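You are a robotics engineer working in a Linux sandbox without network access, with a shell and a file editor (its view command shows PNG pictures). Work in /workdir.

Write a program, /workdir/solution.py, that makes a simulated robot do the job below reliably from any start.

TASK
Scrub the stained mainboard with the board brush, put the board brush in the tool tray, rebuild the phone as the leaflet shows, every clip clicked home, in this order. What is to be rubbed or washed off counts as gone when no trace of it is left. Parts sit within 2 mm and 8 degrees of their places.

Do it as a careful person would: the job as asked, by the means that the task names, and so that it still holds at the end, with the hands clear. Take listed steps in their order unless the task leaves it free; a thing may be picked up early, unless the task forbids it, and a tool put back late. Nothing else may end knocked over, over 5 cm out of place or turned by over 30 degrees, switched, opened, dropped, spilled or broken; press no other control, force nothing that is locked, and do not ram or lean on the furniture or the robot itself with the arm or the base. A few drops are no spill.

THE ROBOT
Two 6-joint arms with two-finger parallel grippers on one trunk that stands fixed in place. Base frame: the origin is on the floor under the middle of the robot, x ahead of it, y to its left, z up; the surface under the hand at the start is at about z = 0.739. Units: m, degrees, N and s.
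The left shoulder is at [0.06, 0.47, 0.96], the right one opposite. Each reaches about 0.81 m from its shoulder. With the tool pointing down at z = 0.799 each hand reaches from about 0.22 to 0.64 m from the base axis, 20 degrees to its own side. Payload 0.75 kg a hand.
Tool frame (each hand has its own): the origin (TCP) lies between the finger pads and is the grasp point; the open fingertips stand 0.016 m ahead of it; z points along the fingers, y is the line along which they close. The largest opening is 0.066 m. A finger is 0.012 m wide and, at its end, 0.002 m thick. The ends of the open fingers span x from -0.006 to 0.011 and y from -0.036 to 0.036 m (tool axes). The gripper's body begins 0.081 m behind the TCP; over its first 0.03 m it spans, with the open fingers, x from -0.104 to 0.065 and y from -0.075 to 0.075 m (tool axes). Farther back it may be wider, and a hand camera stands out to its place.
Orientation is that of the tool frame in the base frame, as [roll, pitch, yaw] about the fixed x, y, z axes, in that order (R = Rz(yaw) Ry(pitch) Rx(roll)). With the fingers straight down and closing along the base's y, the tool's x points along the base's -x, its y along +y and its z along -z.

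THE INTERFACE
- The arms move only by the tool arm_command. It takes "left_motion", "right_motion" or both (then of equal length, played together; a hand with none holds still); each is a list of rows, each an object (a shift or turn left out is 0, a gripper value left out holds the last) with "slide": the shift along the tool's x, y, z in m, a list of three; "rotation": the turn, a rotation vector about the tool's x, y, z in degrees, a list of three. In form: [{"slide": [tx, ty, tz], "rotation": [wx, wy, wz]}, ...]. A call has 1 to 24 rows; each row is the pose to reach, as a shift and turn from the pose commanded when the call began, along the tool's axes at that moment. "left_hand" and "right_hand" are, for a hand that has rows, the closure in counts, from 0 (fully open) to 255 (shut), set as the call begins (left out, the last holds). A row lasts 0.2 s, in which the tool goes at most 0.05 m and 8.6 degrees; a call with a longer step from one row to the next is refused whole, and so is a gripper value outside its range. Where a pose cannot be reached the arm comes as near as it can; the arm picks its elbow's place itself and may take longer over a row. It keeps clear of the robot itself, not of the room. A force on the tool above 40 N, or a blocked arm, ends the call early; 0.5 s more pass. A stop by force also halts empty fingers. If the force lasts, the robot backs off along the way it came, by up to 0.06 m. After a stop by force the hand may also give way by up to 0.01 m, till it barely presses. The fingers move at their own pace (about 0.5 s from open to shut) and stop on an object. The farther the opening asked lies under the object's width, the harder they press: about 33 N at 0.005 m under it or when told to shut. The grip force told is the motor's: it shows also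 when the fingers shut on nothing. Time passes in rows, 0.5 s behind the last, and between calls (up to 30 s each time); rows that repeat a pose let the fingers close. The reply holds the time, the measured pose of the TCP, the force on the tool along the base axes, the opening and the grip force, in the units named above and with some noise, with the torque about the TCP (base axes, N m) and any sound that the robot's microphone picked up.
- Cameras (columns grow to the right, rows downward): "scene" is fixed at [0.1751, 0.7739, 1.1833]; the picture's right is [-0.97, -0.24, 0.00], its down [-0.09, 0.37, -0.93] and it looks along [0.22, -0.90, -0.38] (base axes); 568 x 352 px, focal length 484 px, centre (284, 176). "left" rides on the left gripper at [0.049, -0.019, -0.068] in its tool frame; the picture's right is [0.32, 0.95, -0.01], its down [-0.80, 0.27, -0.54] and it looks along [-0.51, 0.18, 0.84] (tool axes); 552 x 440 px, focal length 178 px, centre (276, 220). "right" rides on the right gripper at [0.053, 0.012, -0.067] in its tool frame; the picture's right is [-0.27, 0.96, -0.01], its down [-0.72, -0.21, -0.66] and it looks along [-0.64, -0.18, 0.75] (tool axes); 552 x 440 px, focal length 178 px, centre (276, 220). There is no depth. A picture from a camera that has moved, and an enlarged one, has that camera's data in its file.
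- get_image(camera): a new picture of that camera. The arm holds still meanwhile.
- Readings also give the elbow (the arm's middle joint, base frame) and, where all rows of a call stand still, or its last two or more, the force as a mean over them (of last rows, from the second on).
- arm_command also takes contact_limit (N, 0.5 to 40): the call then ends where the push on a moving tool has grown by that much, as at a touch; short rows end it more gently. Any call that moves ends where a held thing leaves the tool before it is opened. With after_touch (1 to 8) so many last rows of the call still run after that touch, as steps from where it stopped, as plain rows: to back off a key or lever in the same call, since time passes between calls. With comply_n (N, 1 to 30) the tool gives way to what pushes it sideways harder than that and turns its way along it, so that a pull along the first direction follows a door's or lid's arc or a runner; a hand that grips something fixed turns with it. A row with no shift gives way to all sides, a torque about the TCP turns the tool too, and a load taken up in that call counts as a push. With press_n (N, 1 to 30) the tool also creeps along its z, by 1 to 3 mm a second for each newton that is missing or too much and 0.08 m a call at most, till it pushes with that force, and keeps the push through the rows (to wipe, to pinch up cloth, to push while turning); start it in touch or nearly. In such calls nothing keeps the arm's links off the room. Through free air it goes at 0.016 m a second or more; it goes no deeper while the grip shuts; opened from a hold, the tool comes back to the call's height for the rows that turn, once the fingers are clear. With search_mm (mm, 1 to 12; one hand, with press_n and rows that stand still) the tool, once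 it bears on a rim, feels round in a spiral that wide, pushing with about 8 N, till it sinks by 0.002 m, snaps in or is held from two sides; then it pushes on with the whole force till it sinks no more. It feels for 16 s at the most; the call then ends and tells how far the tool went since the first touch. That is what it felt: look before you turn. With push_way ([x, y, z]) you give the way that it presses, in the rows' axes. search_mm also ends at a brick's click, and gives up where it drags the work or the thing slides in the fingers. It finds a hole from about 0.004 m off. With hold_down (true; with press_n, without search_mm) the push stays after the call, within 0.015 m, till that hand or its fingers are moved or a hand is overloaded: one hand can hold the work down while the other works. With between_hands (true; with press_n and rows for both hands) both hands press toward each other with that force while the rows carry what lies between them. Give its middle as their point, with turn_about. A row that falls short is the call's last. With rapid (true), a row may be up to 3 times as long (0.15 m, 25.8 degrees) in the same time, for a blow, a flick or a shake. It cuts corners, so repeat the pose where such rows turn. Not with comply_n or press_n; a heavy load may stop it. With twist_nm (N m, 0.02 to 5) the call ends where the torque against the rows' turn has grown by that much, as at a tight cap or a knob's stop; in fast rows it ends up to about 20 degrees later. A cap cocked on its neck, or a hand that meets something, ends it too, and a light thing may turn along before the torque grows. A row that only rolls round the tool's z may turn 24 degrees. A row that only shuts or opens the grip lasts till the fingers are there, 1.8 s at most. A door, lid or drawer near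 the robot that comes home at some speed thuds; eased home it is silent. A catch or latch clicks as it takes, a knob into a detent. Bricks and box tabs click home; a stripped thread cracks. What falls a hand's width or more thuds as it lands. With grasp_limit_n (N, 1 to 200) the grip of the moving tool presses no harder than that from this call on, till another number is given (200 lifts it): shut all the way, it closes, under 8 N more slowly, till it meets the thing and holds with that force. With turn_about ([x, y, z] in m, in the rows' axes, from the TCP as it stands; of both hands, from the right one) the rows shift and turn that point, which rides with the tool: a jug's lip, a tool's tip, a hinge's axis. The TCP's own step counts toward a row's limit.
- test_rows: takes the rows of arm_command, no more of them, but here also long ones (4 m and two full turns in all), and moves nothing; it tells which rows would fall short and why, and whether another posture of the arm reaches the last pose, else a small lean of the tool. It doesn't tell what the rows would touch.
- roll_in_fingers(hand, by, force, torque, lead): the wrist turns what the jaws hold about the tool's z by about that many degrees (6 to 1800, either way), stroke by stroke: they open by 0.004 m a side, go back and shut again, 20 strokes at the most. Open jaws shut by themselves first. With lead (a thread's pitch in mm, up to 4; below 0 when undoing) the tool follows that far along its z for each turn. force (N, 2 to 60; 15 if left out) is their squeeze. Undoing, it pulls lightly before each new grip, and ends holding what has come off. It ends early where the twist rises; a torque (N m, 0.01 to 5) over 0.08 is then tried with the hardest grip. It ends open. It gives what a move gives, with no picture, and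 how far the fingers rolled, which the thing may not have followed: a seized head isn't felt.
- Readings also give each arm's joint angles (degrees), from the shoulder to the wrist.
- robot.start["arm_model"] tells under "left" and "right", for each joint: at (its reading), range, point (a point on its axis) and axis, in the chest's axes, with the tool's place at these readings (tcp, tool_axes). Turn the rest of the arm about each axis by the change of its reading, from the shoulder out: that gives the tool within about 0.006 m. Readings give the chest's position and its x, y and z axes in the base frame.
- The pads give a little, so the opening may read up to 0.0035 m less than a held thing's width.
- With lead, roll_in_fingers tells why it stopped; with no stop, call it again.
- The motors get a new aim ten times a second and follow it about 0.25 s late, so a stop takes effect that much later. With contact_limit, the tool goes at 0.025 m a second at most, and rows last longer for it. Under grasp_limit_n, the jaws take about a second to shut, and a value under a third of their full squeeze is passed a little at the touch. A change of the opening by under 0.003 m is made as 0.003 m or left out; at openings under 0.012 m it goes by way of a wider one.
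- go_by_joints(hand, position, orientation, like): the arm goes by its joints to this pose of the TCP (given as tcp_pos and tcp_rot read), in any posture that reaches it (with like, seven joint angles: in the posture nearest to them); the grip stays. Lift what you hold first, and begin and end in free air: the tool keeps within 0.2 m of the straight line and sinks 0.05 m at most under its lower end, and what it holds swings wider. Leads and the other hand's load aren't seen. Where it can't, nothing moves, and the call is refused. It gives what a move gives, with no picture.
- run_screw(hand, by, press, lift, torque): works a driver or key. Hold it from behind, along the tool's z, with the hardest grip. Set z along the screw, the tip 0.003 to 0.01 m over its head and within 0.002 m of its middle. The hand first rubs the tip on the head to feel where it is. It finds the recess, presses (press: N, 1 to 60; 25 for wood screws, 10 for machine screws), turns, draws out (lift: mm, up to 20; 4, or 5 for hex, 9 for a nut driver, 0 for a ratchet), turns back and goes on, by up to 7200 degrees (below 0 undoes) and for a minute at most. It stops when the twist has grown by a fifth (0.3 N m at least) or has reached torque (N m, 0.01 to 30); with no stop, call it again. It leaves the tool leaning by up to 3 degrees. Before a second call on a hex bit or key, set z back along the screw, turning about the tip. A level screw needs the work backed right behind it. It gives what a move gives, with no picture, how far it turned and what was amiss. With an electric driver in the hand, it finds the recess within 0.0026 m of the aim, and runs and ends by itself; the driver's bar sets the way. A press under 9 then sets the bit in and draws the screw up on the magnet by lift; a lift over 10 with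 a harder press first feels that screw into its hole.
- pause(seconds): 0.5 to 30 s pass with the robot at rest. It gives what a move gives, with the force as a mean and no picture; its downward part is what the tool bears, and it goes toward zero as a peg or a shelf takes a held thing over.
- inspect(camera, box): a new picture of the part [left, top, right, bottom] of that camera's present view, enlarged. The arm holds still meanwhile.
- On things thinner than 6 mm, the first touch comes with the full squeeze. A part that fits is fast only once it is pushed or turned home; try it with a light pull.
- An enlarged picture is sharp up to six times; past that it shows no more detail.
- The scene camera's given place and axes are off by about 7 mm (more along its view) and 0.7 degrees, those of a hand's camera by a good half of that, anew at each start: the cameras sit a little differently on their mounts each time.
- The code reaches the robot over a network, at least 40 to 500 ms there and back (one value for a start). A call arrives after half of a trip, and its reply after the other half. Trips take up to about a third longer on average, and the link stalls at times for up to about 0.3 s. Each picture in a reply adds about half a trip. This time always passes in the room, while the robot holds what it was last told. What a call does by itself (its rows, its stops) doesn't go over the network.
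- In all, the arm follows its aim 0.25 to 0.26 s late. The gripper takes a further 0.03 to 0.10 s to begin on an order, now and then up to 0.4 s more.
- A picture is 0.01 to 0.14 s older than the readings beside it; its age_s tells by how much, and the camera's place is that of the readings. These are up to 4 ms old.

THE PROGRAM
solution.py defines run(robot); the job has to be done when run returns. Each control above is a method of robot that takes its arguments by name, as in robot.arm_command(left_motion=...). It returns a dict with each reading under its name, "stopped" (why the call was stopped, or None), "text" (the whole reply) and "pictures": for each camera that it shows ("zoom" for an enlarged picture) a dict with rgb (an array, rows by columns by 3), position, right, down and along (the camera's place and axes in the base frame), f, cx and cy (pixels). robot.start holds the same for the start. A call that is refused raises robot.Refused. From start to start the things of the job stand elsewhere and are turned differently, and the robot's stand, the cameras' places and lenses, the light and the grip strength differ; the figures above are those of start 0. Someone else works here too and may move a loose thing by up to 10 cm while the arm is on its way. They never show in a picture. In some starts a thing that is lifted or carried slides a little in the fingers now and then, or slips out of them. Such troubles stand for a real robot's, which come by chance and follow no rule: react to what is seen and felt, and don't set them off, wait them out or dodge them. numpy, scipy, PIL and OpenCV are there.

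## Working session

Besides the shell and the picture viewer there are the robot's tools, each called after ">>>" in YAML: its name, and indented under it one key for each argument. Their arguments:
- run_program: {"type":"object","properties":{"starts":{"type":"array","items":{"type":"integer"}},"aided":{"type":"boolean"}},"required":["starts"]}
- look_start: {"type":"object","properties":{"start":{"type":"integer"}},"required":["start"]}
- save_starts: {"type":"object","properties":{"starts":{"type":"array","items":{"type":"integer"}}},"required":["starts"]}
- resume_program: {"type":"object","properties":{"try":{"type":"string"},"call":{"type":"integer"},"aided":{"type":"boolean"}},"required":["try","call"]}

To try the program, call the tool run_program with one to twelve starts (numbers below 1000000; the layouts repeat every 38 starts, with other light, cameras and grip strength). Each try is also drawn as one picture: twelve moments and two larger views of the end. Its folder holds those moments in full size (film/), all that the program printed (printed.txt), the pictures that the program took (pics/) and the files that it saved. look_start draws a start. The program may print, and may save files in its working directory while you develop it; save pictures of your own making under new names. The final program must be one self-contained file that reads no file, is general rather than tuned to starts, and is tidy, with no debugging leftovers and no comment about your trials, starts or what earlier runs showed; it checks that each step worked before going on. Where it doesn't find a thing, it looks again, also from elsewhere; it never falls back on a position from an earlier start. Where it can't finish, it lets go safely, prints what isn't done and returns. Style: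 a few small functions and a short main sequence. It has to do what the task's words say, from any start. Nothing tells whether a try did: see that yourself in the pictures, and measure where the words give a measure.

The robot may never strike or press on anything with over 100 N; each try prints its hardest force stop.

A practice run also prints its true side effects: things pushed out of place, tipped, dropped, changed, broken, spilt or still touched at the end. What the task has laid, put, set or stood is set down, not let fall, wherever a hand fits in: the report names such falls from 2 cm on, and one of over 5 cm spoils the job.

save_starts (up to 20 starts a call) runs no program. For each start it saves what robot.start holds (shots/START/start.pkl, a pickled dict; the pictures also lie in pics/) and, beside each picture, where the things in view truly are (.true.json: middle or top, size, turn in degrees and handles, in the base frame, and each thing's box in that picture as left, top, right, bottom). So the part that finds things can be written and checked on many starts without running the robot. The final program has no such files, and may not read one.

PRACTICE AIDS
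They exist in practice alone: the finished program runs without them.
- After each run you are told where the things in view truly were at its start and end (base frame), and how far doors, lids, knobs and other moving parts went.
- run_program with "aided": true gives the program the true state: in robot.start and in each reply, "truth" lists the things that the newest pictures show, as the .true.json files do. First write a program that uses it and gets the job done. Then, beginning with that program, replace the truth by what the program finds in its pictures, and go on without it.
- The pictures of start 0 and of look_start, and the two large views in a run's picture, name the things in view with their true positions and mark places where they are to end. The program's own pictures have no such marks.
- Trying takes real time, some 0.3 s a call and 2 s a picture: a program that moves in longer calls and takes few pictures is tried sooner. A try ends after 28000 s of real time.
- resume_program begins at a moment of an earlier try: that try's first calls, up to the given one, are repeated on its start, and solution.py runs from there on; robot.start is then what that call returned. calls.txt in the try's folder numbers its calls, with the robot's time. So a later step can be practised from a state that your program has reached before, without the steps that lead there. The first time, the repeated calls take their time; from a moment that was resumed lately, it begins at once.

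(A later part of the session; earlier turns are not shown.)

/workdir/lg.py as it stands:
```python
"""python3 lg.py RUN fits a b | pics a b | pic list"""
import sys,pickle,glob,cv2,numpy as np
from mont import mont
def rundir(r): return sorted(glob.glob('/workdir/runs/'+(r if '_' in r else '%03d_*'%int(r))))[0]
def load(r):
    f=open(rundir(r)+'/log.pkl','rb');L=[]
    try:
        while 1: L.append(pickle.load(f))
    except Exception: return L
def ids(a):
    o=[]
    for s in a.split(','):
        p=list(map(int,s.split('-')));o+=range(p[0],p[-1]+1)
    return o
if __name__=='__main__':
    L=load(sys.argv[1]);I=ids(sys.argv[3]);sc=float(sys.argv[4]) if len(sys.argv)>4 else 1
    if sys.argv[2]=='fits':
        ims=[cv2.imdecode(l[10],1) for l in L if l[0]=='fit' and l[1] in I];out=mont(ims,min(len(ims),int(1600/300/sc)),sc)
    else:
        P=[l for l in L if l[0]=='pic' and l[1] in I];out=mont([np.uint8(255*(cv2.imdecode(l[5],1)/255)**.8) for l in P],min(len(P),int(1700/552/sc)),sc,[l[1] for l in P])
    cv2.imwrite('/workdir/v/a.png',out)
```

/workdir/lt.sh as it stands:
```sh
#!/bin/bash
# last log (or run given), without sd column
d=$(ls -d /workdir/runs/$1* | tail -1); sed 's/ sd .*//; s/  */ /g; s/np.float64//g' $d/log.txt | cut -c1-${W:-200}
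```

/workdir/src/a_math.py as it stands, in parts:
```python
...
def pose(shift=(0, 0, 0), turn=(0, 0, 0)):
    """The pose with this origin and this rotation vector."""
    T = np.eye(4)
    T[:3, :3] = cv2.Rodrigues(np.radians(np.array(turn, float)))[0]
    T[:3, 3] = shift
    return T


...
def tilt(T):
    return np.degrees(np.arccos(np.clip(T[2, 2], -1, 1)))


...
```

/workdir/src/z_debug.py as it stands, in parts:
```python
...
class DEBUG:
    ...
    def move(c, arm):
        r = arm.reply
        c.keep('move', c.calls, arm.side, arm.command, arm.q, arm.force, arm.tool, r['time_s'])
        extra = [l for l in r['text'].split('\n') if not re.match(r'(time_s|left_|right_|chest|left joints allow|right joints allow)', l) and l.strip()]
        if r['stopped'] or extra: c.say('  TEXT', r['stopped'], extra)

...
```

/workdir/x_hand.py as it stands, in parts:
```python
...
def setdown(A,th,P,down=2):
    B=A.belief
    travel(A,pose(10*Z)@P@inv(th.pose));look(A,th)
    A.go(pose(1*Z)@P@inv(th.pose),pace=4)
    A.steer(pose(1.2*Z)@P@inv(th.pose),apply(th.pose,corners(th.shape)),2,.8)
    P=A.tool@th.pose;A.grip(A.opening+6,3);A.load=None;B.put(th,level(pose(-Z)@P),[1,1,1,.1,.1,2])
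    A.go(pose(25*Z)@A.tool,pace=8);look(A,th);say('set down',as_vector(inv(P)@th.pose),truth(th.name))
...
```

```bash
cd /workdir && ./lt.sh
```

```text
[7] fit 1 pic 3 r fingers held q 0.94 s 1.4 [-2.28 -0.68 4.31 0.11 -0.14 -0.05]
[10] fit 2 pic 5 r fingers held q 0.82 s 1.2 [-0.05 0.01 0.1 0.07 -0.11 0.03]
[12] fit 3 pic 6 r fingers held q 0.91 s 0.5 [-0.01 0.01 0.02 0.02 -0.05 0.02]
[15] fit 4 pic 8 r phone frame q 0.50 s 3.1 [-8.33 -3.91 6.87 -1.65 3.07 -1.06]
[18] fit 5 pic 10 r phone frame q 0.77 s 14.8 [-0.24 -1.1 -3.43 0.61 -0.85 0.35]
[21] fit 6 pic 12 r phone frame q 0.39 s 14.9 [-0.77 -2.05 -3.67 0.95 0.21 0.15]
[24] fit 7 pic 14 r phone frame q 0.70 s 12.1 [-2.39 -3.34 -3.13 0.69 -0.9 0.74]
[27] fit 8 pic 16 r phone frame q 0.77 s 12.8 [-1.01 -2.34 -3.47 0.53 -0.9 0.39]
[27] cal [ 0.67 0.9 -0.87 -2.58 2.04 -0.8 0.02 -0.01 0.01 2.35 3.9 1.09 0.09 1.45 -5.01 0.46 0.02 0.05] 743.7435182846751 [ 473.86 68.77 763.74 0. 0. -104.99]
[27] ===== board shield ([0.494, -0.242, 0.758], 88.0, 0, [0.757, 0.758])
[27] grasp 0.011279081005280356 270 0
[29] fit 9 pic 17 r board shield q 0.68 s 2.0 [ 0.75 1.69 -1.9 0.05 0.17 1.11]
[31] fit 10 pic 18 r board shield q 0.69 s 3.1 [ 0.44 0.26 -0.16 -0.03 0.25 0.02]
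[32] steer 1 from [-0.53 0.35 -3.04 -0.19 0.2 -0.13] to [ 0.51 0.26 1.24 -0.21 -0.21 0.16] q [26. 41. 82. 3. 55. 29.]
[36] steer 3 from [-0.02 0.76 -0.51 0.15 0.2 -0.17] to [ 0.12 0.48 -0.27 0.13 0.09 -0.08] q [26. 42. 82. 2. 54. 29.]
[37] fit 11 pic 19 r board shield q 0.72 s 2.2 [ 0.33 -0.03 -0.03 -0.01 0.13 0.01]
[37] before [ 0.8 -0.03 -0.27 0.17 0.06 -0.06] ([0.494, -0.242, 0.758], 88.0, 0, [0.757, 0.758]) [ 0.7 -1. -2.9]
[38] opening 31.9 12.6 [-1.6 0.7 -0.2]
[39] fit 12 pic 20 r board shield held q 0.73 s 1.5 [-0.72 -0.52 -0.06 0.2 0.84 -0.03]
[40] TEXT stopped in row 3 (right hand): the held thing left the tool; the commanded pose is now the measured one ['stopped in row 3 (right hand): the held thing left the tool; the commanded pose is n
[41] fit 13 pic 21 r board shield held q 0.16 s 4.4 [ 1.12 -0.62 0.16 1.98 -0.54 0.48]
[41] held [ 0.08 -0.54 -0.32 0.37 0.89 -0.08] 0.6 ([0.493, -0.241, 0.758], 88.0, 0, [0.757, 0.758])
[43] fit 14 pic 22 r board shield held q 0.06 s 2.7 [ 0.01 -0.59 0.14 2.83 1.85 0.47]
[44] TEXT stopped in row 2 (right hand): the force on the tool passed its limit at 50 N (the readings are from after the stop); the commanded pose is now the measured one ['stops so far: 1, the hardes
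[45] TEXT None ['stops so far: 1, the hardest at 50 N']
[46] TEXT None ['stops so far: 1, the hardest at 50 N']
[47] TEXT None ['stops so far: 1, the hardest at 50 N']
[48] TEXT None ['stops so far: 1, the hardest at 50 N']
[49] TEXT None ['stops so far: 1, the hardest at 50 N']
[50] TEXT None ['stops so far: 1, the hardest at 50 N']
[51] TEXT None ['stops so far: 1, the hardest at 50 N']
[52] TEXT None ['stops so far: 1, the hardest at 50 N']
[53] TEXT None ['stops so far: 1, the hardest at 50 N']
[54] TEXT None ['stops so far: 1, the hardest at 50 N']
[55] TEXT None ['stops so far: 1, the hardest at 50 N']
[56] TEXT None ['stops so far: 1, the hardest at 50 N']
[57] TEXT None ['stops so far: 1, the hardest at 50 N']
[58] TEXT None ['stops so far: 1, the hardest at 50 N']
[59] TEXT None ['stops so far: 1, the hardest at 50 N']
[60] TEXT None ['stops so far: 1, the hardest at 50 N']
[61] TEXT None ['stops so far: 1, the hardest at 50 N']
[62] TEXT None ['stops so far: 1, the hardest at 50 N']
[63] TEXT None ['stops so far: 1, the hardest at 50 N']
[64] TEXT None ['stops so far: 1, the hardest at 50 N']
[65] TEXT None ['stops so far: 1, the hardest at 50 N']
[66] TEXT None ['stops so far: 1, the hardest at 50 N']
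[67] TEXT None ['stops so far: 1, the hardest at 50 N']
[68] TEXT None ['stops so far: 1, the hardest at 50 N']
[69] TEXT None ['stops so far: 1, the hardest at 50 N']
[69] steer 25 from [ 3.98 -0.74 -0.25 -0.23 -0.61 0.18] to [ 4.56 -0.65 -0.11 -0.09 -0.8 0. ] q [ 25. 19. 132. 4. 28. 28.]
[70] TEXT None ['stops so far: 1, the hardest at 50 N']
[71] TEXT None ['stops so far: 1, the hardest at 50 N']
[72] fit 15 pic 23 r board shield q 0.07 s 2.2 [-1.77 -2.54 1.06 -0.1 -0.03 -0.9 ]
[72] set down [ 0.01 -0.01 -1. -0.74 -0.31 0. ] ([0.493, -0.241, 0.758], 88.0, 0, [0.757, 0.758])
[72] grasp 0.011251922796105216 270 0
[73] TEXT None ['stops so far: 1, the hardest at 50 N']
[74] fit 16 pic 24 r board shield q 0.05 s 3.3 [ 5.25 2.25 -0.54 0.05 -0. 4.2 ]
[75] TEXT None ['stops so far: 1, the hardest at 50 N']
[76] fit 17 pic 25 r board shield q 0.06 s 1.8 [ 0.51 0.55 -0.05 0.02 0. 3.6 ]
[77] TEXT None ['stops so far: 1, the hardest at 50 N']
[78] TEXT None ['stops so far: 1, the hardest at 50 N']
[79] TEXT None ['stops so far: 1, the hardest at 50 N']
[80] TEXT None ['stops so far: 1, the hardest at 50 N']
[81] TEXT None ['stops so far: 1, the hardest at 50 N']
[82] TEXT None ['stops so far: 1, the hardest at 50 N']
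[83] TEXT None ['stops so far: 1, the hardest at 50 N']
[84] TEXT None ['stops so far: 1, the hardest at 50 N']
[85] TEXT None ['stops so far: 1, the hardest at 50 N']
[86] TEXT None ['stops so far: 1, the hardest at 50 N']
[87] TEXT None ['stops so far: 1, the hardest at 50 N']
[88] TEXT None ['stops so far: 1, the hardest at 50 N']
[89] TEXT None ['stops so far: 1, the hardest at 50 N']
[90] TEXT None ['stops so far: 1, the hardest at 50 N']
[91] TEXT None ['stops so far: 1, the hardest at 50 N']
[92] TEXT None ['stops so far: 1, the hardest at 50 N']
[93] TEXT None ['stops so far: 1, the hardest at 50 N']
[94] TEXT None ['stops so far: 1, the hardest at 50 N']
[95] TEXT None ['stops so far: 1, the hardest at 50 N']
[96] TEXT None ['stops so far: 1, the hardest at 50 N']
[97] TEXT None ['stops so far: 1, the hardest at 50 N']
[98] TEXT None ['stops so far: 1, the hardest at 50 N']
[99] TEXT None ['stops so far: 1, the hardest at 50 N']
[100] TEXT None ['stops so far: 1, the hardest at 50 N']
[101] TEXT None ['stops so far: 1, the hardest at 50 N']
[101] steer 25 from [ 5.06 -0.19 3.67 0.13 -1.09 0.14] to [1.77 0.4 0.87 0.38 5.32 0.09] q [ 26. 16. 137. 1. 21. 31.]
[102] TEXT None ['stops so far: 1, the hardest at 50 N']
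[103] TEXT None ['stops so far: 1, the hardest at 50 N']
[104] fit 18 pic 26 r board shield q 0.05 s 2.4 [ 1.69 -3.09 1.12 -0.19 -0.1 3.99]
[104] before [ 1.38 -2.56 -2.02 -0.28 0.03 0.39] ([0.493, -0.241, 0.758], 88.0, 0, [0.757, 0.758]) [ 0.4 0.1 16. ]
[105] TEXT None ['stops so far: 1, the hardest at 50 N']
[105] opening 0.0 5.9 [-4.4 -3.2 13.2]
[106] fit 19 pic 27 r board shield held q 0.08 s 1.6 [-0.27 -0.12 -0. -0.04 0.19 2.99]
[107] TEXT None ['stops so far: 1, the hardest at 50 N']
[108] fit 20 pic 28 r board shield held q 0.06 s 3.0 [-0.21 2.12 -0.1 -1.01 0.14 -1.9 ]
[108] held [ 1.38 -2.56 -2.02 -0.28 0.03 0.39] 0.0 ([0.493, -0.241, 0.758], 88.0, 0, [0.757, 0.758])
[109] TEXT None ['stops so far: 1, the hardest at 50 N']
[110] fit 21 pic 29 r board shield held q 0.05 s 1.3 [ 0.31 0.83 -0.13 -0.8 -0.38 0.54]
[111] TEXT None ['stops so far: 1, the hardest at 50 N']
[112] TEXT None ['stops so far: 1, the hardest at 50 N']
[113] TEXT None ['stops so far: 1, the hardest at 50 N']
[113] steer 2 from [ 7.39 0.06 1.06 -0.09 -1.27 0.21] to [0.27 0.24 0.26 0.27 0.07 0.27] q [ 26. 19. 131. 2. 28. 31.]
[114] TEXT None ['stops so far: 1, the hardest at 50 N']
[115] TEXT None ['stops so far: 1, the hardest at 50 N']
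[116] fit 22 pic 30 r board shield q 0.07 s 1.5 [-1.83 1.81 0.76 0.01 0.01 -1.06]
[116] set down [ 0. 0. -1. 0.19 -0.21 -0. ] ([0.493, -0.241, 0.758], 88.0, 0, [0.757, 0.758])
[116] grasp 0.4278834522389725 270 -25
[117] TEXT None ['stops so far: 1, the hardest at 50 N']
[118] fit 23 pic 31 r board shield q 0.03 s 3.2 [ 5.57 3.43 0. 0.07 -0.19 2.88]
[119] TEXT None ['stops so far: 1, the hardest at 50 N']
[120] fit 24 pic 32 r board shield q 0.03 s 3.6 [ 1.1 2.66 -0.24 0.08 -0.13 6.96]
[121] TEXT None ['stops so far: 1, the hardest at 50 N']
[122] TEXT None ['stops so far: 1, the hardest at 50 N']
[123] TEXT None ['stops so far: 1, the hardest at 50 N']
[124] TEXT None ['stops so far: 1, the hardest at 50 N']
[125] TEXT None ['stops so far: 1, the hardest at 50 N']
[126] TEXT None ['stops so far: 1, the hardest at 50 N']
[127] TEXT None ['stops so far: 1, the hardest at 50 N']
[128] TEXT None ['stops so far: 1, the hardest at 50 N']
[129] TEXT None ['stops so far: 1, the hardest at 50 N']
[130] TEXT None ['stops so far: 1, the hardest at 50 N']
[131] TEXT None ['stops so far: 1, the hardest at 50 N']
[132] TEXT None ['stops so far: 1, the hardest at 50 N']
[133] TEXT None ['stops so far: 1, the hardest at 50 N']
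[134] TEXT None ['stops so far: 1, the hardest at 50 N']
[135] TEXT None ['stops so far: 1, the hardest at 50 N']
[136] TEXT None ['stops so far: 1, the hardest at 50 N']
[137] TEXT None ['stops so far: 1, the hardest at 50 N']
[138] TEXT None ['stops so far: 1, the hardest at 50 N']
[139] TEXT None ['stops so far: 1, the hardest at 50 N']
[140] TEXT None ['stops so far: 1, the hardest at 50 N']
[141] TEXT None ['stops so far: 1, the hardest at 50 N']
[142] TEXT None ['stops so far: 1, the hardest at 50 N']
[143] TEXT None ['stops so far: 1, the hardest at 50 N']
[144] TEXT None ['stops so far: 1, the hardest at 50 N']
[145] TEXT None ['stops so far: 1, the hardest at 50 N']
[145] steer 25 from [ 3.89 0.01 1.93 0.07 -0.59 -0.02] to [ 2.88 -0.19 1.26 1.34 4.09 0.09] q [ 20. 28. 117. 13. 54. 17.]
[146] TEXT None ['stops so far: 1, the hardest at 50 N']
[147] TEXT None ['stops so far: 1, the hardest at 50 N']
[148] fit 25 pic 33 r board shield q 0.02 s 2.4 [ 1.39 2.1 0.19 0.08 -0.07 4.41]
[148] before [ 1.63 -4.48 -0.71 -0.65 -0.08 0.07] ([0.493, -0.241, 0.758], 88.0, 0, [0.757, 0.758]) [2.7 2. 9.6]
[149] TEXT None ['stops so far: 1, the hardest at 50 N']
[149] opening 0.0 20.4 [-2. 4.3 6.9]
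[150] fit 26 pic 34 r board shield held q 0.02 s 3.4 [ 0.83 1.59 -0.03 -0.12 -0.04 -4.54]
[151] TEXT None ['stops so far: 1, the hardest at 50 N']
[152] fit 27 pic 35 r board shield held q 0.03 s 1.4 [-0.06 -0.35 0.04 0.65 0.33 2.92]
[152] held [ 1.63 -4.48 -0.71 -0.65 -0.08 0.07] 0.0 ([0.493, -0.241, 0.758], 88.0, 0, [0.757, 0.758])
[153] TEXT None ['stops so far: 1, the hardest at 50 N']
[154] fit 28 pic 36 r board shield held q 0.06 s 2.0 [-0.4 -1.41 -0.03 -0.02 -0.59 0.63]
[155] TEXT None ['stops so far: 1, the hardest at 50 N']
[156] TEXT None ['stops so far: 1, the hardest at 50 N']
[157] TEXT None ['stops so far: 1, the hardest at 50 N']
[158] TEXT None ['stops so far: 1, the hardest at 50 N']
[159] TEXT None ['stops so far: 1, the hardest at 50 N']
[160] TEXT None ['stops so far: 1, the hardest at 50 N']
[161] TEXT None ['stops so far: 1, the hardest at 50 N']
[162] TEXT None ['stops so far: 1, the hardest at 50 N']
[163] TEXT None ['stops so far: 1, the hardest at 50 N']
[164] TEXT None ['stops so far: 1, the hardest at 50 N']
[165] TEXT None ['stops so far: 1, the hardest at 50 N']
[166] TEXT None ['stops so far: 1, the hardest at 50 N']
[166] steer 11 from [ 3.87 -0.47 1.46 -0.04 -0.54 0.13] to [ 2.82 -0.51 0.81 -0. 0.04 0.22] q [ 19. 31. 114. 13. 58. 17.]
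[167] TEXT None ['stops so far: 1, the hardest at 50 N']
[168] TEXT None ['stops so far: 1, the hardest at 50 N']
[169] fit 29 pic 37 r board shield q 0.03 s 4.9 [ 6.67 -5.51 0.19 -0.36 -0.4 -4.45]
[169] set down [-0. 0. -1. 0.03 0.02 0. ] ([0.493, -0.241, 0.758], 88.0, 0, [0.757, 0.758])
[169] ===== link ribbon ([0.453, -0.137, 0.758], 93.0, 0, [0.757, 0.759])
[169] grasp 0.029444762983361482 0 0
[170] TEXT None ['stops so far: 1, the hardest at 50 N']
[171] fit 30 pic 38 r link ribbon q 0.82 s 2.9 [ 1.61 -1. -1.72 -0. 0.07 2.64]
[172] TEXT None ['stops so far: 1, the hardest at 50 N']
[173] fit 31 pic 39 r link ribbon q 0.80 s 1.6 [ 0.21 0.16 -0.11 -0.08 0.12 -0.02]
[174] TEXT None ['stops so far: 1, the hardest at 50 N']
[175] TEXT None ['stops so far: 1, the hardest at 50 N']
[176] TEXT None ['stops so far: 1, the hardest at 50 N']
[177] TEXT None ['stops so far: 1, the hardest at 50 N']
[178] TEXT None ['stops so far: 1, the hardest at 50 N']
[179] TEXT None ['stops so far: 1, the hardest at 50 N']
[180] TEXT None ['stops so far: 1, the hardest at 50 N']
[181] TEXT None ['stops so far: 1, the hardest at 50 N']
[182] TEXT None ['stops so far: 1, the hardest at 50 N']
[183] TEXT None ['stops so far: 1, the hardest at 50 N']
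[184] TEXT None ['stops so far: 1, the hardest at 50 N']
[185] TEXT None ['stops so far: 1, the hardest at 50 N']
[186] TEXT None ['stops so far: 1, the hardest at 50 N']
[187] TEXT None ['stops so far: 1, the hardest at 50 N']
[188] TEXT None ['stops so far: 1, the hardest at 50 N']
[189] TEXT None ['stops so far: 1, the hardest at 50 N']
[190] TEXT None ['stops so far: 1, the hardest at 50 N']
[191] TEXT None ['stops so far: 1, the hardest at 50 N']
[192] TEXT None ['stops so far: 1, the hardest at 50 N']
[193] TEXT None ['stops so far: 1, the hardest at 50 N']
[194] TEXT None ['stops so far: 1, the hardest at 50 N']
[195] TEXT None ['stops so far: 1, the hardest at 50 N']
[196] TEXT None ['stops so far: 1, the hardest at 50 N']
[197] TEXT None ['stops so far: 1, the hardest at 50 N']
[198] TEXT None ['stops so far: 1, the hardest at 50 N']
[198] steer 25 from [ 5.5 -2.09 3.48 -0.67 -0.7 0.29] to [ 6.24 -0.65 3.85 0.14 4.78 0.01] q [ 40. 41. 84. 2. 49. -53.]
[199] TEXT None ['stops so far: 1, the hardest at 50 N']
[200] TEXT None ['stops so far: 1, the hardest at 50 N']
[201] TEXT None ['stops so far: 1, the hardest at 50 N']
[202] TEXT None ['stops so far: 1, the hardest at 50 N']
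[203] TEXT None ['stops so far: 1, the hardest at 50 N']
[204] TEXT None ['stops so far: 1, the hardest at 50 N']
[205] TEXT None ['stops so far: 1, the hardest at 50 N']
[206] TEXT None ['stops so far: 1, the hardest at 50 N']
[207] TEXT None ['stops so far: 1, the hardest at 50 N']
[208] TEXT None ['stops so far: 1, the hardest at 50 N']
[209] TEXT None ['stops so far: 1, the hardest at 50 N']
[210] TEXT None ['stops so far: 1, the hardest at 50 N']
[211] TEXT None ['stops so far: 1, the hardest at 50 N']
[212] TEXT None ['stops so far: 1, the hardest at 50 N']
[213] TEXT None ['stops so far: 1, the hardest at 50 N']
[214] TEXT None ['stops so far: 1, the hardest at 50 N']
[215] TEXT None ['stops so far: 1, the hardest at 50 N']
[216] TEXT None ['stops so far: 1, the hardest at 50 N']
[217] TEXT None ['stops so far: 1, the hardest at 50 N']
[218] TEXT None ['stops so far: 1, the hardest at 50 N']
[219] TEXT None ['stops so far: 1, the hardest at 50 N']
[220] TEXT None ['stops so far: 1, the hardest at 50 N']
[221] TEXT None ['stops so far: 1, the hardest at 50 N']
[222] TEXT None ['stops so far: 1, the hardest at 50 N']
[223] TEXT None ['stops so far: 1, the hardest at 50 N']
[224] TEXT None ['stops so far: 1, the hardest at 50 N']
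[224] steer 25 from [ 6.26 -2.78 5.24 -0.42 -0.91 0.23] to [ 3.96 -0.36 2.84 0.21 0.63 0.1 ] q [ 40. 45. 78. 2. 55. -53.]
[225] fit 32 pic 40 r link ribbon q 0.11 s 2.0 [-0.28 -0.33 -0.43 0.04 0.02 0.02]
[225] before [ 1.84 -3.52 2.56 0.64 0.23 0.11] ([0.443, -0.139, 0.749], 94.0, 180, [0.748, 0.75]) [-1.9 -2.4 -1.5]
[226] TEXT None ['stops so far: 1, the hardest at 50 N']
< truncated lines 228-241 >
... at 50 N']
[239] TEXT None ['stops so far: 2, the hardest at 50 N']
[240] TEXT None ['stops so far: 2, the hardest at 50 N']
[241] TEXT None ['stops so far: 2, the hardest at 50 N']
[242] TEXT None ['stops so far: 2, the hardest at 50 N']
[243] TEXT None ['stops so far: 2, the hardest at 50 N']
[244] TEXT None ['stops so far: 2, the hardest at 50 N']
[245] TEXT None ['stops so far: 2, the hardest at 50 N']
[246] TEXT None ['stops so far: 2, the hardest at 50 N']
[247] TEXT None ['stops so far: 2, the hardest at 50 N']
[248] TEXT None ['stops so far: 2, the hardest at 50 N']
[249] TEXT None ['stops so far: 2, the hardest at 50 N']
[250] TEXT None ['stops so far: 2, the hardest at 50 N']
[251] TEXT None ['stops so far: 2, the hardest at 50 N']
[252] TEXT None ['stops so far: 2, the hardest at 50 N']
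[253] TEXT None ['stops so far: 2, the hardest at 50 N']
[254] TEXT None ['stops so far: 2, the hardest at 50 N']
[255] TEXT None ['stops so far: 2, the hardest at 50 N']
[256] TEXT None ['stops so far: 2, the hardest at 50 N']
[257] TEXT None ['stops so far: 2, the hardest at 50 N']
[257] steer 25 from [11.13 3.1 -3.93 0.58 -1.67 -0.15] to [12.08 2.72 -4.28 0.55 -1.36 -0.52] q [ 14. 23. 125. 1. 32. -76.]
[258] TEXT None ['stops so far: 2, the hardest at 50 N']
[259] TEXT None ['stops so far: 2, the hardest at 50 N']
[260] fit 36 pic 44 r link ribbon q 0.00 s 1.2 [-0.14 -2.33 0.62 -0.14 -0. -0.5 ]
[260] set down [ 0.01 -0.02 -1. -1.23 -0.8 0.01] ([0.443, -0.139, 0.749], 94.0, 180, [0.748, 0.75])
[260] grasp 0.06605324133335197 0 0
[261] TEXT None ['stops so far: 2, the hardest at 50 N']
[262] fit 37 pic 45 r link ribbon q 0.00 s 1.4 [ 0.75 -3.46 0.52 -0.14 -0.01 0.52]
[263] TEXT None ['stops so far: 2, the hardest at 50 N']
[264] fit 38 pic 46 r link ribbon q 0.01 s 1.2 [-0.56 -3.1 0.36 -0.13 -0.01 -0.01]
[265] TEXT None ['stops so far: 2, the hardest at 50 N']
[266] TEXT None ['stops so far: 2, the hardest at 50 N']
[267] TEXT None ['stops so far: 2, the hardest at 50 N']
[268] TEXT None ['stops so far: 2, the hardest at 50 N']
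[269] TEXT None ['stops so far: 2, the hardest at 50 N']
[270] TEXT None ['stops so far: 2, the hardest at 50 N']
[271] TEXT None ['stops so far: 2, the hardest at 50 N']
[272] TEXT None ['stops so far: 2, the hardest at 50 N']
[273] TEXT None ['stops so far: 2, the hardest at 50 N']
[274] TEXT None ['stops so far: 2, the hardest at 50 N']
[275] TEXT None ['stops so far: 2, the hardest at 50 N']
[276] TEXT None ['stops so far: 2, the hardest at 50 N']
[277] TEXT None ['stops so far: 2, the hardest at 50 N']
[278] TEXT None ['stops so far: 2, the hardest at 50 N']
[279] TEXT None ['stops so far: 2, the hardest at 50 N']
[280] TEXT None ['stops so far: 2, the hardest at 50 N']
[281] TEXT None ['stops so far: 2, the hardest at 50 N']
[282] TEXT None ['stops so far: 2, the hardest at 50 N']
[283] TEXT None ['stops so far: 2, the hardest at 50 N']
[284] TEXT None ['stops so far: 2, the hardest at 50 N']
[285] TEXT None ['stops so far: 2, the hardest at 50 N']
[286] TEXT None ['stops so far: 2, the hardest at 50 N']
[287] TEXT None ['stops so far: 2, the hardest at 50 N']
[288] TEXT None ['stops so far: 2, the hardest at 50 N']
[289] TEXT None ['stops so far: 2, the hardest at 50 N']
[289] steer 25 from [16.17 3.68 -3.29 0.38 -2.27 0.2 ] to [15.18 1.35 -2.64 0.4 -0.2 -0.34] q [ 14. 20. 128. 1. 31. -77.]
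[290] TEXT None ['stops so far: 2, the hardest at 50 N']
[291] TEXT None ['stops so far: 2, the hardest at 50 N']
[292] fit 39 pic 47 r link ribbon q 0.01 s 1.4 [-2.85 -1.61 0.01 -0.04 0.02 -0.08]
[292] before [ 8.43 -18.2 -2.72 -2.53 -0.94 0.12] ([0.443, -0.139, 0.749], 94.0, 180, [0.748, 0.75]) [ 1.7 -1.3 7. ]
[293] TEXT None ['stops so far: 2, the hardest at 50 N']
[293] opening 0.0 25.5 [5. 0.2 1.8]
[294] fit 40 pic 48 r link ribbon held q 0.01 s 0.7 [ 0.29 0.19 0.01 -0.01 0.04 -0.94]
[295] TEXT None ['stops so far: 2, the hardest at 50 N']
[296] fit 41 pic 49 r link ribbon held q 0.00 s 0.8 [-0. 0.3 -0.03 -0.04 -0.5 -1.36]
[296] held [ 8.43 -18.2 -2.72 -2.53 -0.94 0.12] 0.0 ([0.443, -0.139, 0.749], 94.0, 180, [0.748, 0.75])
[297] TEXT None ['stops so far: 2, the hardest at 50 N']
[298] fit 42 pic 50 r link ribbon held q 0.01 s 0.5 [ 0.26 -0.08 0.03 0.03 0.61 0.38]
[299] TEXT None ['stops so far: 2, the hardest at 50 N']
[300] TEXT None ['stops so far: 2, the hardest at 50 N']
[301] TEXT None ['stops so far: 2, the hardest at 50 N']
[302] TEXT None ['stops so far: 2, the hardest at 50 N']
[303] TEXT None ['stops so far: 2, the hardest at 50 N']
[304] TEXT None ['stops so far: 2, the hardest at 50 N']
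[305] TEXT None ['stops so far: 2, the hardest at 50 N']
[306] TEXT None ['stops so far: 2, the hardest at 50 N']
[307] TEXT None ['stops so far: 2, the hardest at 50 N']
[308] TEXT None ['stops so far: 2, the hardest at 50 N']
[309] TEXT None ['stops so far: 2, the hardest at 50 N']
[310] TEXT None ['stops so far: 2, the hardest at 50 N']
[311] TEXT None ['stops so far: 2, the hardest at 50 N']
[312] TEXT None ['stops so far: 2, the hardest at 50 N']
[313] TEXT None ['stops so far: 2, the hardest at 50 N']
[314] TEXT None ['stops so far: 2, the hardest at 50 N']
[315] TEXT None ['stops so far: 2, the hardest at 50 N']
[316] TEXT None ['stops so far: 2, the hardest at 50 N']
[317] TEXT None ['stops so far: 2, the hardest at 50 N']
[318] TEXT None ['stops so far: 2, the hardest at 50 N']
[319] TEXT None ['stops so far: 2, the hardest at 50 N']
[320] TEXT None ['stops so far: 2, the hardest at 50 N']
[321] TEXT None ['stops so far: 2, the hardest at 50 N']
[322] TEXT None ['stops so far: 2, the hardest at 50 N']
[323] TEXT None ['stops so far: 2, the hardest at 50 N']
[324] TEXT None ['stops so far: 2, the hardest at 50 N']
[324] steer 25 from [16.53 1.01 0.7 0.48 -2.45 -0.15] to [15.13 1.13 0.47 0.27 -2.27 -0.34] q [ 14. 22. 125. 1. 36. -76.]
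[325] TEXT None ['stops so far: 2, the hardest at 50 N']
[326] TEXT None ['stops so far: 2, the hardest at 50 N']
[327] fit 43 pic 51 r link ribbon q 0.00 s 0.3 [-0.01 0.65 -0.19 0.04 0. -0.1 ]
[327] set down [ 0.01 -0.04 -1. -2.18 -0.69 0.01] ([0.443, -0.139, 0.749], 94.0, 180, [0.748, 0.75])
[327] grasp 0.5724479643664631 0 -25
[328] TEXT None ['stops so far: 2, the hardest at 50 N']
[329] fit 44 pic 52 r link ribbon q 0.00 s 1.2 [ 2.09 -2.41 0.22 -0.14 -0.05 -0.15]
[330] TEXT None ['stops so far: 2, the hardest at 50 N']
[331] fit 45 pic 53 r link ribbon q 0.00 s 0.7 [-0.98 -1.52 0.06 -0.04 0.02 0.13]
[332] TEXT None ['stops so far: 2, the hardest at 50 N']
[333] TEXT None ['stops so far: 2, the hardest at 50 N']
[334] TEXT None ['stops so far: 2, the hardest at 50 N']
[335] TEXT None ['stops so far: 2, the hardest at 50 N']
[336] TEXT None ['stops so far: 2, the hardest at 50 N']
[337] TEXT None ['stops so far: 2, the hardest at 50 N']
[338] TEXT None ['stops so far: 2, the hardest at 50 N']
[339] TEXT None ['stops so far: 2, the hardest at 50 N']
[340] TEXT None ['stops so far: 2, the hardest at 50 N']
[341] TEXT None ['stops so far: 2, the hardest at 50 N']
[342] TEXT None ['stops so far: 2, the hardest at 50 N']
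[343] TEXT None ['stops so far: 2, the hardest at 50 N']
[344] TEXT None ['stops so far: 2, the hardest at 50 N']
[345] TEXT None ['stops so far: 2, the hardest at 50 N']
[346] TEXT None ['stops so far: 2, the hardest at 50 N']
[347] TEXT None ['stops so far: 2, the hardest at 50 N']
[348] TEXT None ['stops so far: 2, the hardest at 50 N']
[349] TEXT None ['stops so far: 2, the hardest at 50 N']
[350] TEXT None ['stops so far: 2, the hardest at 50 N']
[351] TEXT None ['stops so far: 2, the hardest at 50 N']
[352] TEXT None ['stops so far: 2, the hardest at 50 N']
[353] TEXT None ['stops so far: 2, the hardest at 50 N']
[354] TEXT None ['stops so far: 2, the hardest at 50 N']
[355] TEXT None ['stops so far: 2, the hardest at 50 N']
[356] TEXT None ['stops so far: 2, the hardest at 50 N']
[356] steer 25 from [17.01 1.9 -0.63 0.3 -2.56 -0.73] to [17.17 3.87 0.11 -0.57 -2.12 0.17] q [ 28. 27. 121. -27. 47. -41.]
[357] TEXT None ['stops so far: 2, the hardest at 50 N']
[358] TEXT None ['stops so far: 2, the hardest at 50 N']
[359] fit 46 pic 54 r link ribbon q 0.01 s 0.8 [-0.32 2.26 -0.22 0.1 0.01 0.11]
[359] before [ 7.43 -21.25 -2.57 -2.4 -1.24 0.66] ([0.443, -0.139, 0.749], 94.0, 180, [0.748, 0.75]) [-1.1 1.5 7. ]
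[360] TEXT None ['stops so far: 2, the hardest at 50 N']
[360] opening 0.3 0.9 [ 0.5 -0.9 3. ]
[361] fit 47 pic 55 r link ribbon held q 0.00 s 0.3 [ 0.01 0.18 -0.01 -0. -0.03 -0.3 ]
[362] TEXT None ['stops so far: 2, the hardest at 50 N']
[363] fit 48 pic 56 r link ribbon held q 0.01 s 0.2 [ 0.02 -0.05 0. 0.01 0.11 0.37]
[363] held [ 7.43 -21.25 -2.57 -2.4 -1.24 0.66] 0.3 ([0.443, -0.139, 0.749], 94.0, 180, [0.748, 0.75])
[364] TEXT None ['stops so far: 2, the hardest at 50 N']
[365] fit 49 pic 57 r link ribbon held q 0.00 s 0.6 [-0.01 0.38 -0.03 -0.02 -0.25 -0.73]
[366] TEXT None ['stops so far: 2, the hardest at 50 N']
[367] TEXT None ['stops so far: 2, the hardest at 50 N']
[368] TEXT None ['stops so far: 2, the hardest at 50 N']
[369] TEXT None ['stops so far: 2, the hardest at 50 N']
[370] TEXT None ['stops so far: 2, the hardest at 50 N']
[371] TEXT None ['stops so far: 2, the hardest at 50 N']
[372] TEXT None ['stops so far: 2, the hardest at 50 N']
[373] TEXT None ['stops so far: 2, the hardest at 50 N']
[374] TEXT None ['stops so far: 2, the hardest at 50 N']
[375] TEXT None ['stops so far: 2, the hardest at 50 N']
[376] TEXT None ['stops so far: 2, the hardest at 50 N']
[377] TEXT None ['stops so far: 2, the hardest at 50 N']
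[378] TEXT None ['stops so far: 2, the hardest at 50 N']
[379] TEXT None ['stops so far: 2, the hardest at 50 N']
[380] TEXT None ['stops so far: 2, the hardest at 50 N']
[381] TEXT None ['stops so far: 2, the hardest at 50 N']
[382] TEXT None ['stops so far: 2, the hardest at 50 N']
[383] TEXT None ['stops so far: 2, the hardest at 50 N']
[384] TEXT None ['stops so far: 2, the hardest at 50 N']
[385] TEXT None ['stops so far: 2, the hardest at 50 N']
[386] TEXT None ['stops so far: 2, the hardest at 50 N']
[387] TEXT None ['stops so far: 2, the hardest at 50 N']
[388] TEXT None ['stops so far: 2, the hardest at 50 N']
[389] TEXT None ['stops so far: 2, the hardest at 50 N']
[390] TEXT None ['stops so far: 2, the hardest at 50 N']
[391] TEXT None ['stops so far: 2, the hardest at 50 N']
[391] steer 25 from [15.55 3.94 1.53 0.5 -1.55 0.22] to [12.28 4.25 -0.65 0.36 -1.8 0.06] q [ 28. 28. 120. -27. 51. -41.]
[392] TEXT None ['stops so far: 2, the hardest at 50 N']
[393] TEXT None ['stops so far: 2, the hardest at 50 N']
[394] fit 50 pic 58 r link ribbon q 0.00 s 0.6 [-0.17 1.11 -0.28 0.08 0.01 -0.43]
[394] set down [ 0.01 -0.03 -1. -1.72 -0.67 0.01] ([0.443, -0.139, 0.749], 94.0, 180, [0.748, 0.75])
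[394] ===== back cover ([0.614, -0.186, 0.761], 83.0, 0, [0.76, 0.762])
[394] grasp 0.058237159945097136 0 0
[395] TEXT None ['stops so far: 2, the hardest at 50 N']
[396] fit 51 pic 59 r back cover q 0.80 s 4.5 [-1.25 3.95 -1.12 -0.02 0.71 1.94]
[397] TEXT None ['stops so far: 2, the hardest at 50 N']
[398] fit 52 pic 60 r back cover q 0.87 s 2.3 [-0.09 0.32 -0.33 0.04 0.06 0.04]
[399] TEXT None ['stops so far: 2, the hardest at 50 N']
[400] TEXT None ['stops so far: 2, the hardest at 50 N']
[401] TEXT None ['stops so far: 2, the hardest at 50 N']
[402] TEXT None ['stops so far: 2, the hardest at 50 N']
[403] TEXT None ['stops so far: 2, the hardest at 50 N']
[404] TEXT None ['stops so far: 2, the hardest at 50 N']
[405] TEXT None ['stops so far: 2, the hardest at 50 N']
[406] TEXT None ['stops so far: 2, the hardest at 50 N']
[407] TEXT None ['stops so far: 2, the hardest at 50 N']
[408] TEXT None ['stops so far: 2, the hardest at 50 N']
[409] TEXT None ['stops so far: 2, the hardest at 50 N']
[410] TEXT None ['stops so far: 2, the hardest at 50 N']
[411] TEXT None ['stops so far: 2, the hardest at 50 N']
[412] TEXT None ['stops so far: 2, the hardest at 50 N']
[413] TEXT None ['stops so far: 2, the hardest at 50 N']
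[414] TEXT None ['stops so far: 2, the hardest at 50 N']
[415] TEXT None ['stops so far: 2, the hardest at 50 N']
[416] TEXT None ['stops so far: 2, the hardest at 50 N']
[417] TEXT None ['stops so far: 2, the hardest at 50 N']
[418] TEXT None ['stops so far: 2, the hardest at 50 N']
[419] TEXT None ['stops so far: 2, the hardest at 50 N']
[420] TEXT None ['stops so far: 2, the hardest at 50 N']
[421] TEXT None ['stops so far: 2, the hardest at 50 N']
[422] TEXT None ['stops so far: 2, the hardest at 50 N']
[423] TEXT None ['stops so far: 2, the hardest at 50 N']
[423] steer 25 from [19.77 1.37 8.61 0.49 -2.69 -0.01] to [14.33 -0.12 8.13 -2.46 2.12 0.27] q [ 23. 50. 66. 4. 60. -60.]
[424] TEXT None ['stops so far: 2, the hardest at 50 N']
[425] TEXT None ['stops so far: 2, the hardest at 50 N']
[426] TEXT None ['stops so far: 2, the hardest at 50 N']
[427] TEXT None ['stops so far: 2, the hardest at 50 N']
[428] TEXT None ['stops so far: 2, the hardest at 50 N']
[429] TEXT None ['stops so far: 2, the hardest at 50 N']
[430] TEXT None ['stops so far: 2, the hardest at 50 N']
[431] TEXT None ['stops so far: 2, the hardest at 50 N']
[432] TEXT None ['stops so far: 2, the hardest at 50 N']
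[433] TEXT None ['stops so far: 2, the hardest at 50 N']
[434] TEXT None ['stops so far: 2, the hardest at 50 N']
[435] TEXT None ['stops so far: 2, the hardest at 50 N']
[436] TEXT None ['stops so far: 2, the hardest at 50 N']
[437] TEXT None ['stops so far: 2, the hardest at 50 N']
[438] TEXT None ['stops so far: 2, the hardest at 50 N']
[439] TEXT None ['stops so far: 2, the hardest at 50 N']
[440] TEXT None ['stops so far: 2, the hardest at 50 N']
[441] TEXT None ['stops so far: 2, the hardest at 50 N']
[442] TEXT None ['stops so far: 2, the hardest at 50 N']
[443] TEXT None ['stops so far: 2, the hardest at 50 N']
[444] TEXT None ['stops so far: 2, the hardest at 50 N']
[445] TEXT None ['stops so far: 2, the hardest at 50 N']
[446] TEXT None ['stops so far: 2, the hardest at 50 N']
[447] TEXT None ['stops so far: 2, the hardest at 50 N']
[448] TEXT None ['stops so far: 2, the hardest at 50 N']
[449] TEXT None ['stops so far: 2, the hardest at 50 N']
[449] steer 25 from [18.52 0.5 1.98 0.02 -2.12 0.67] to [12.06 -0.06 1.23 0.48 2.75 0.04] q [ 24. 50. 66. 1. 60. -58.]
[450] fit 53 pic 61 r back cover q 0.75 s 3.3 [ 0.47 -0.7 0.02 -0.08 0.11 0.02]
[450] before [ 6.44 -11.07 -1.78 2.55 1.04 0.07] ([0.614, -0.186, 0.761], 83.0, 0, [0.76, 0.762]) [ 5.5 2.6 12.2]
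[451] TEXT None ['stops so far: 2, the hardest at 50 N']
[451] opening 0.0 18.5 [4.7 0.5 6.9]
[452] fit 54 pic 62 r back cover held q 0.70 s 2.6 [ 1.59 -0.03 0.32 -0.48 0.8 -0.47]
[453] TEXT None ['stops so far: 2, the hardest at 50 N']
[454] fit 55 pic 63 r back cover held q 0.48 s 1.4 [-0.1 0.07 -0.03 0.06 1.84 1.05]
[454] held [ 7.92 -11.04 -1.57 2.15 3.7 0.7 ] 0.0 ([0.614, -0.186, 0.761], 83.0, 0, [0.76, 0.762])
```

```bash
cd /workdir
sed -i "s/|chest|left joints allow/|chest|stops so far|left joints allow/; s/c.say('  TEXT', r\['stopped'\], extra)/c.say('  TEXT', extra)/" src/z_debug.py
sed -i 's/cut -c1-${W:-200}/cut -c1-${W:-200} | grep -v "${V:-zzzz}" | sed -n "${R:-1,80}p"/' lt.sh
python3 lg.py 20 fits 4,5,6,11,12,13 1.5
```

```text
(no output)
```

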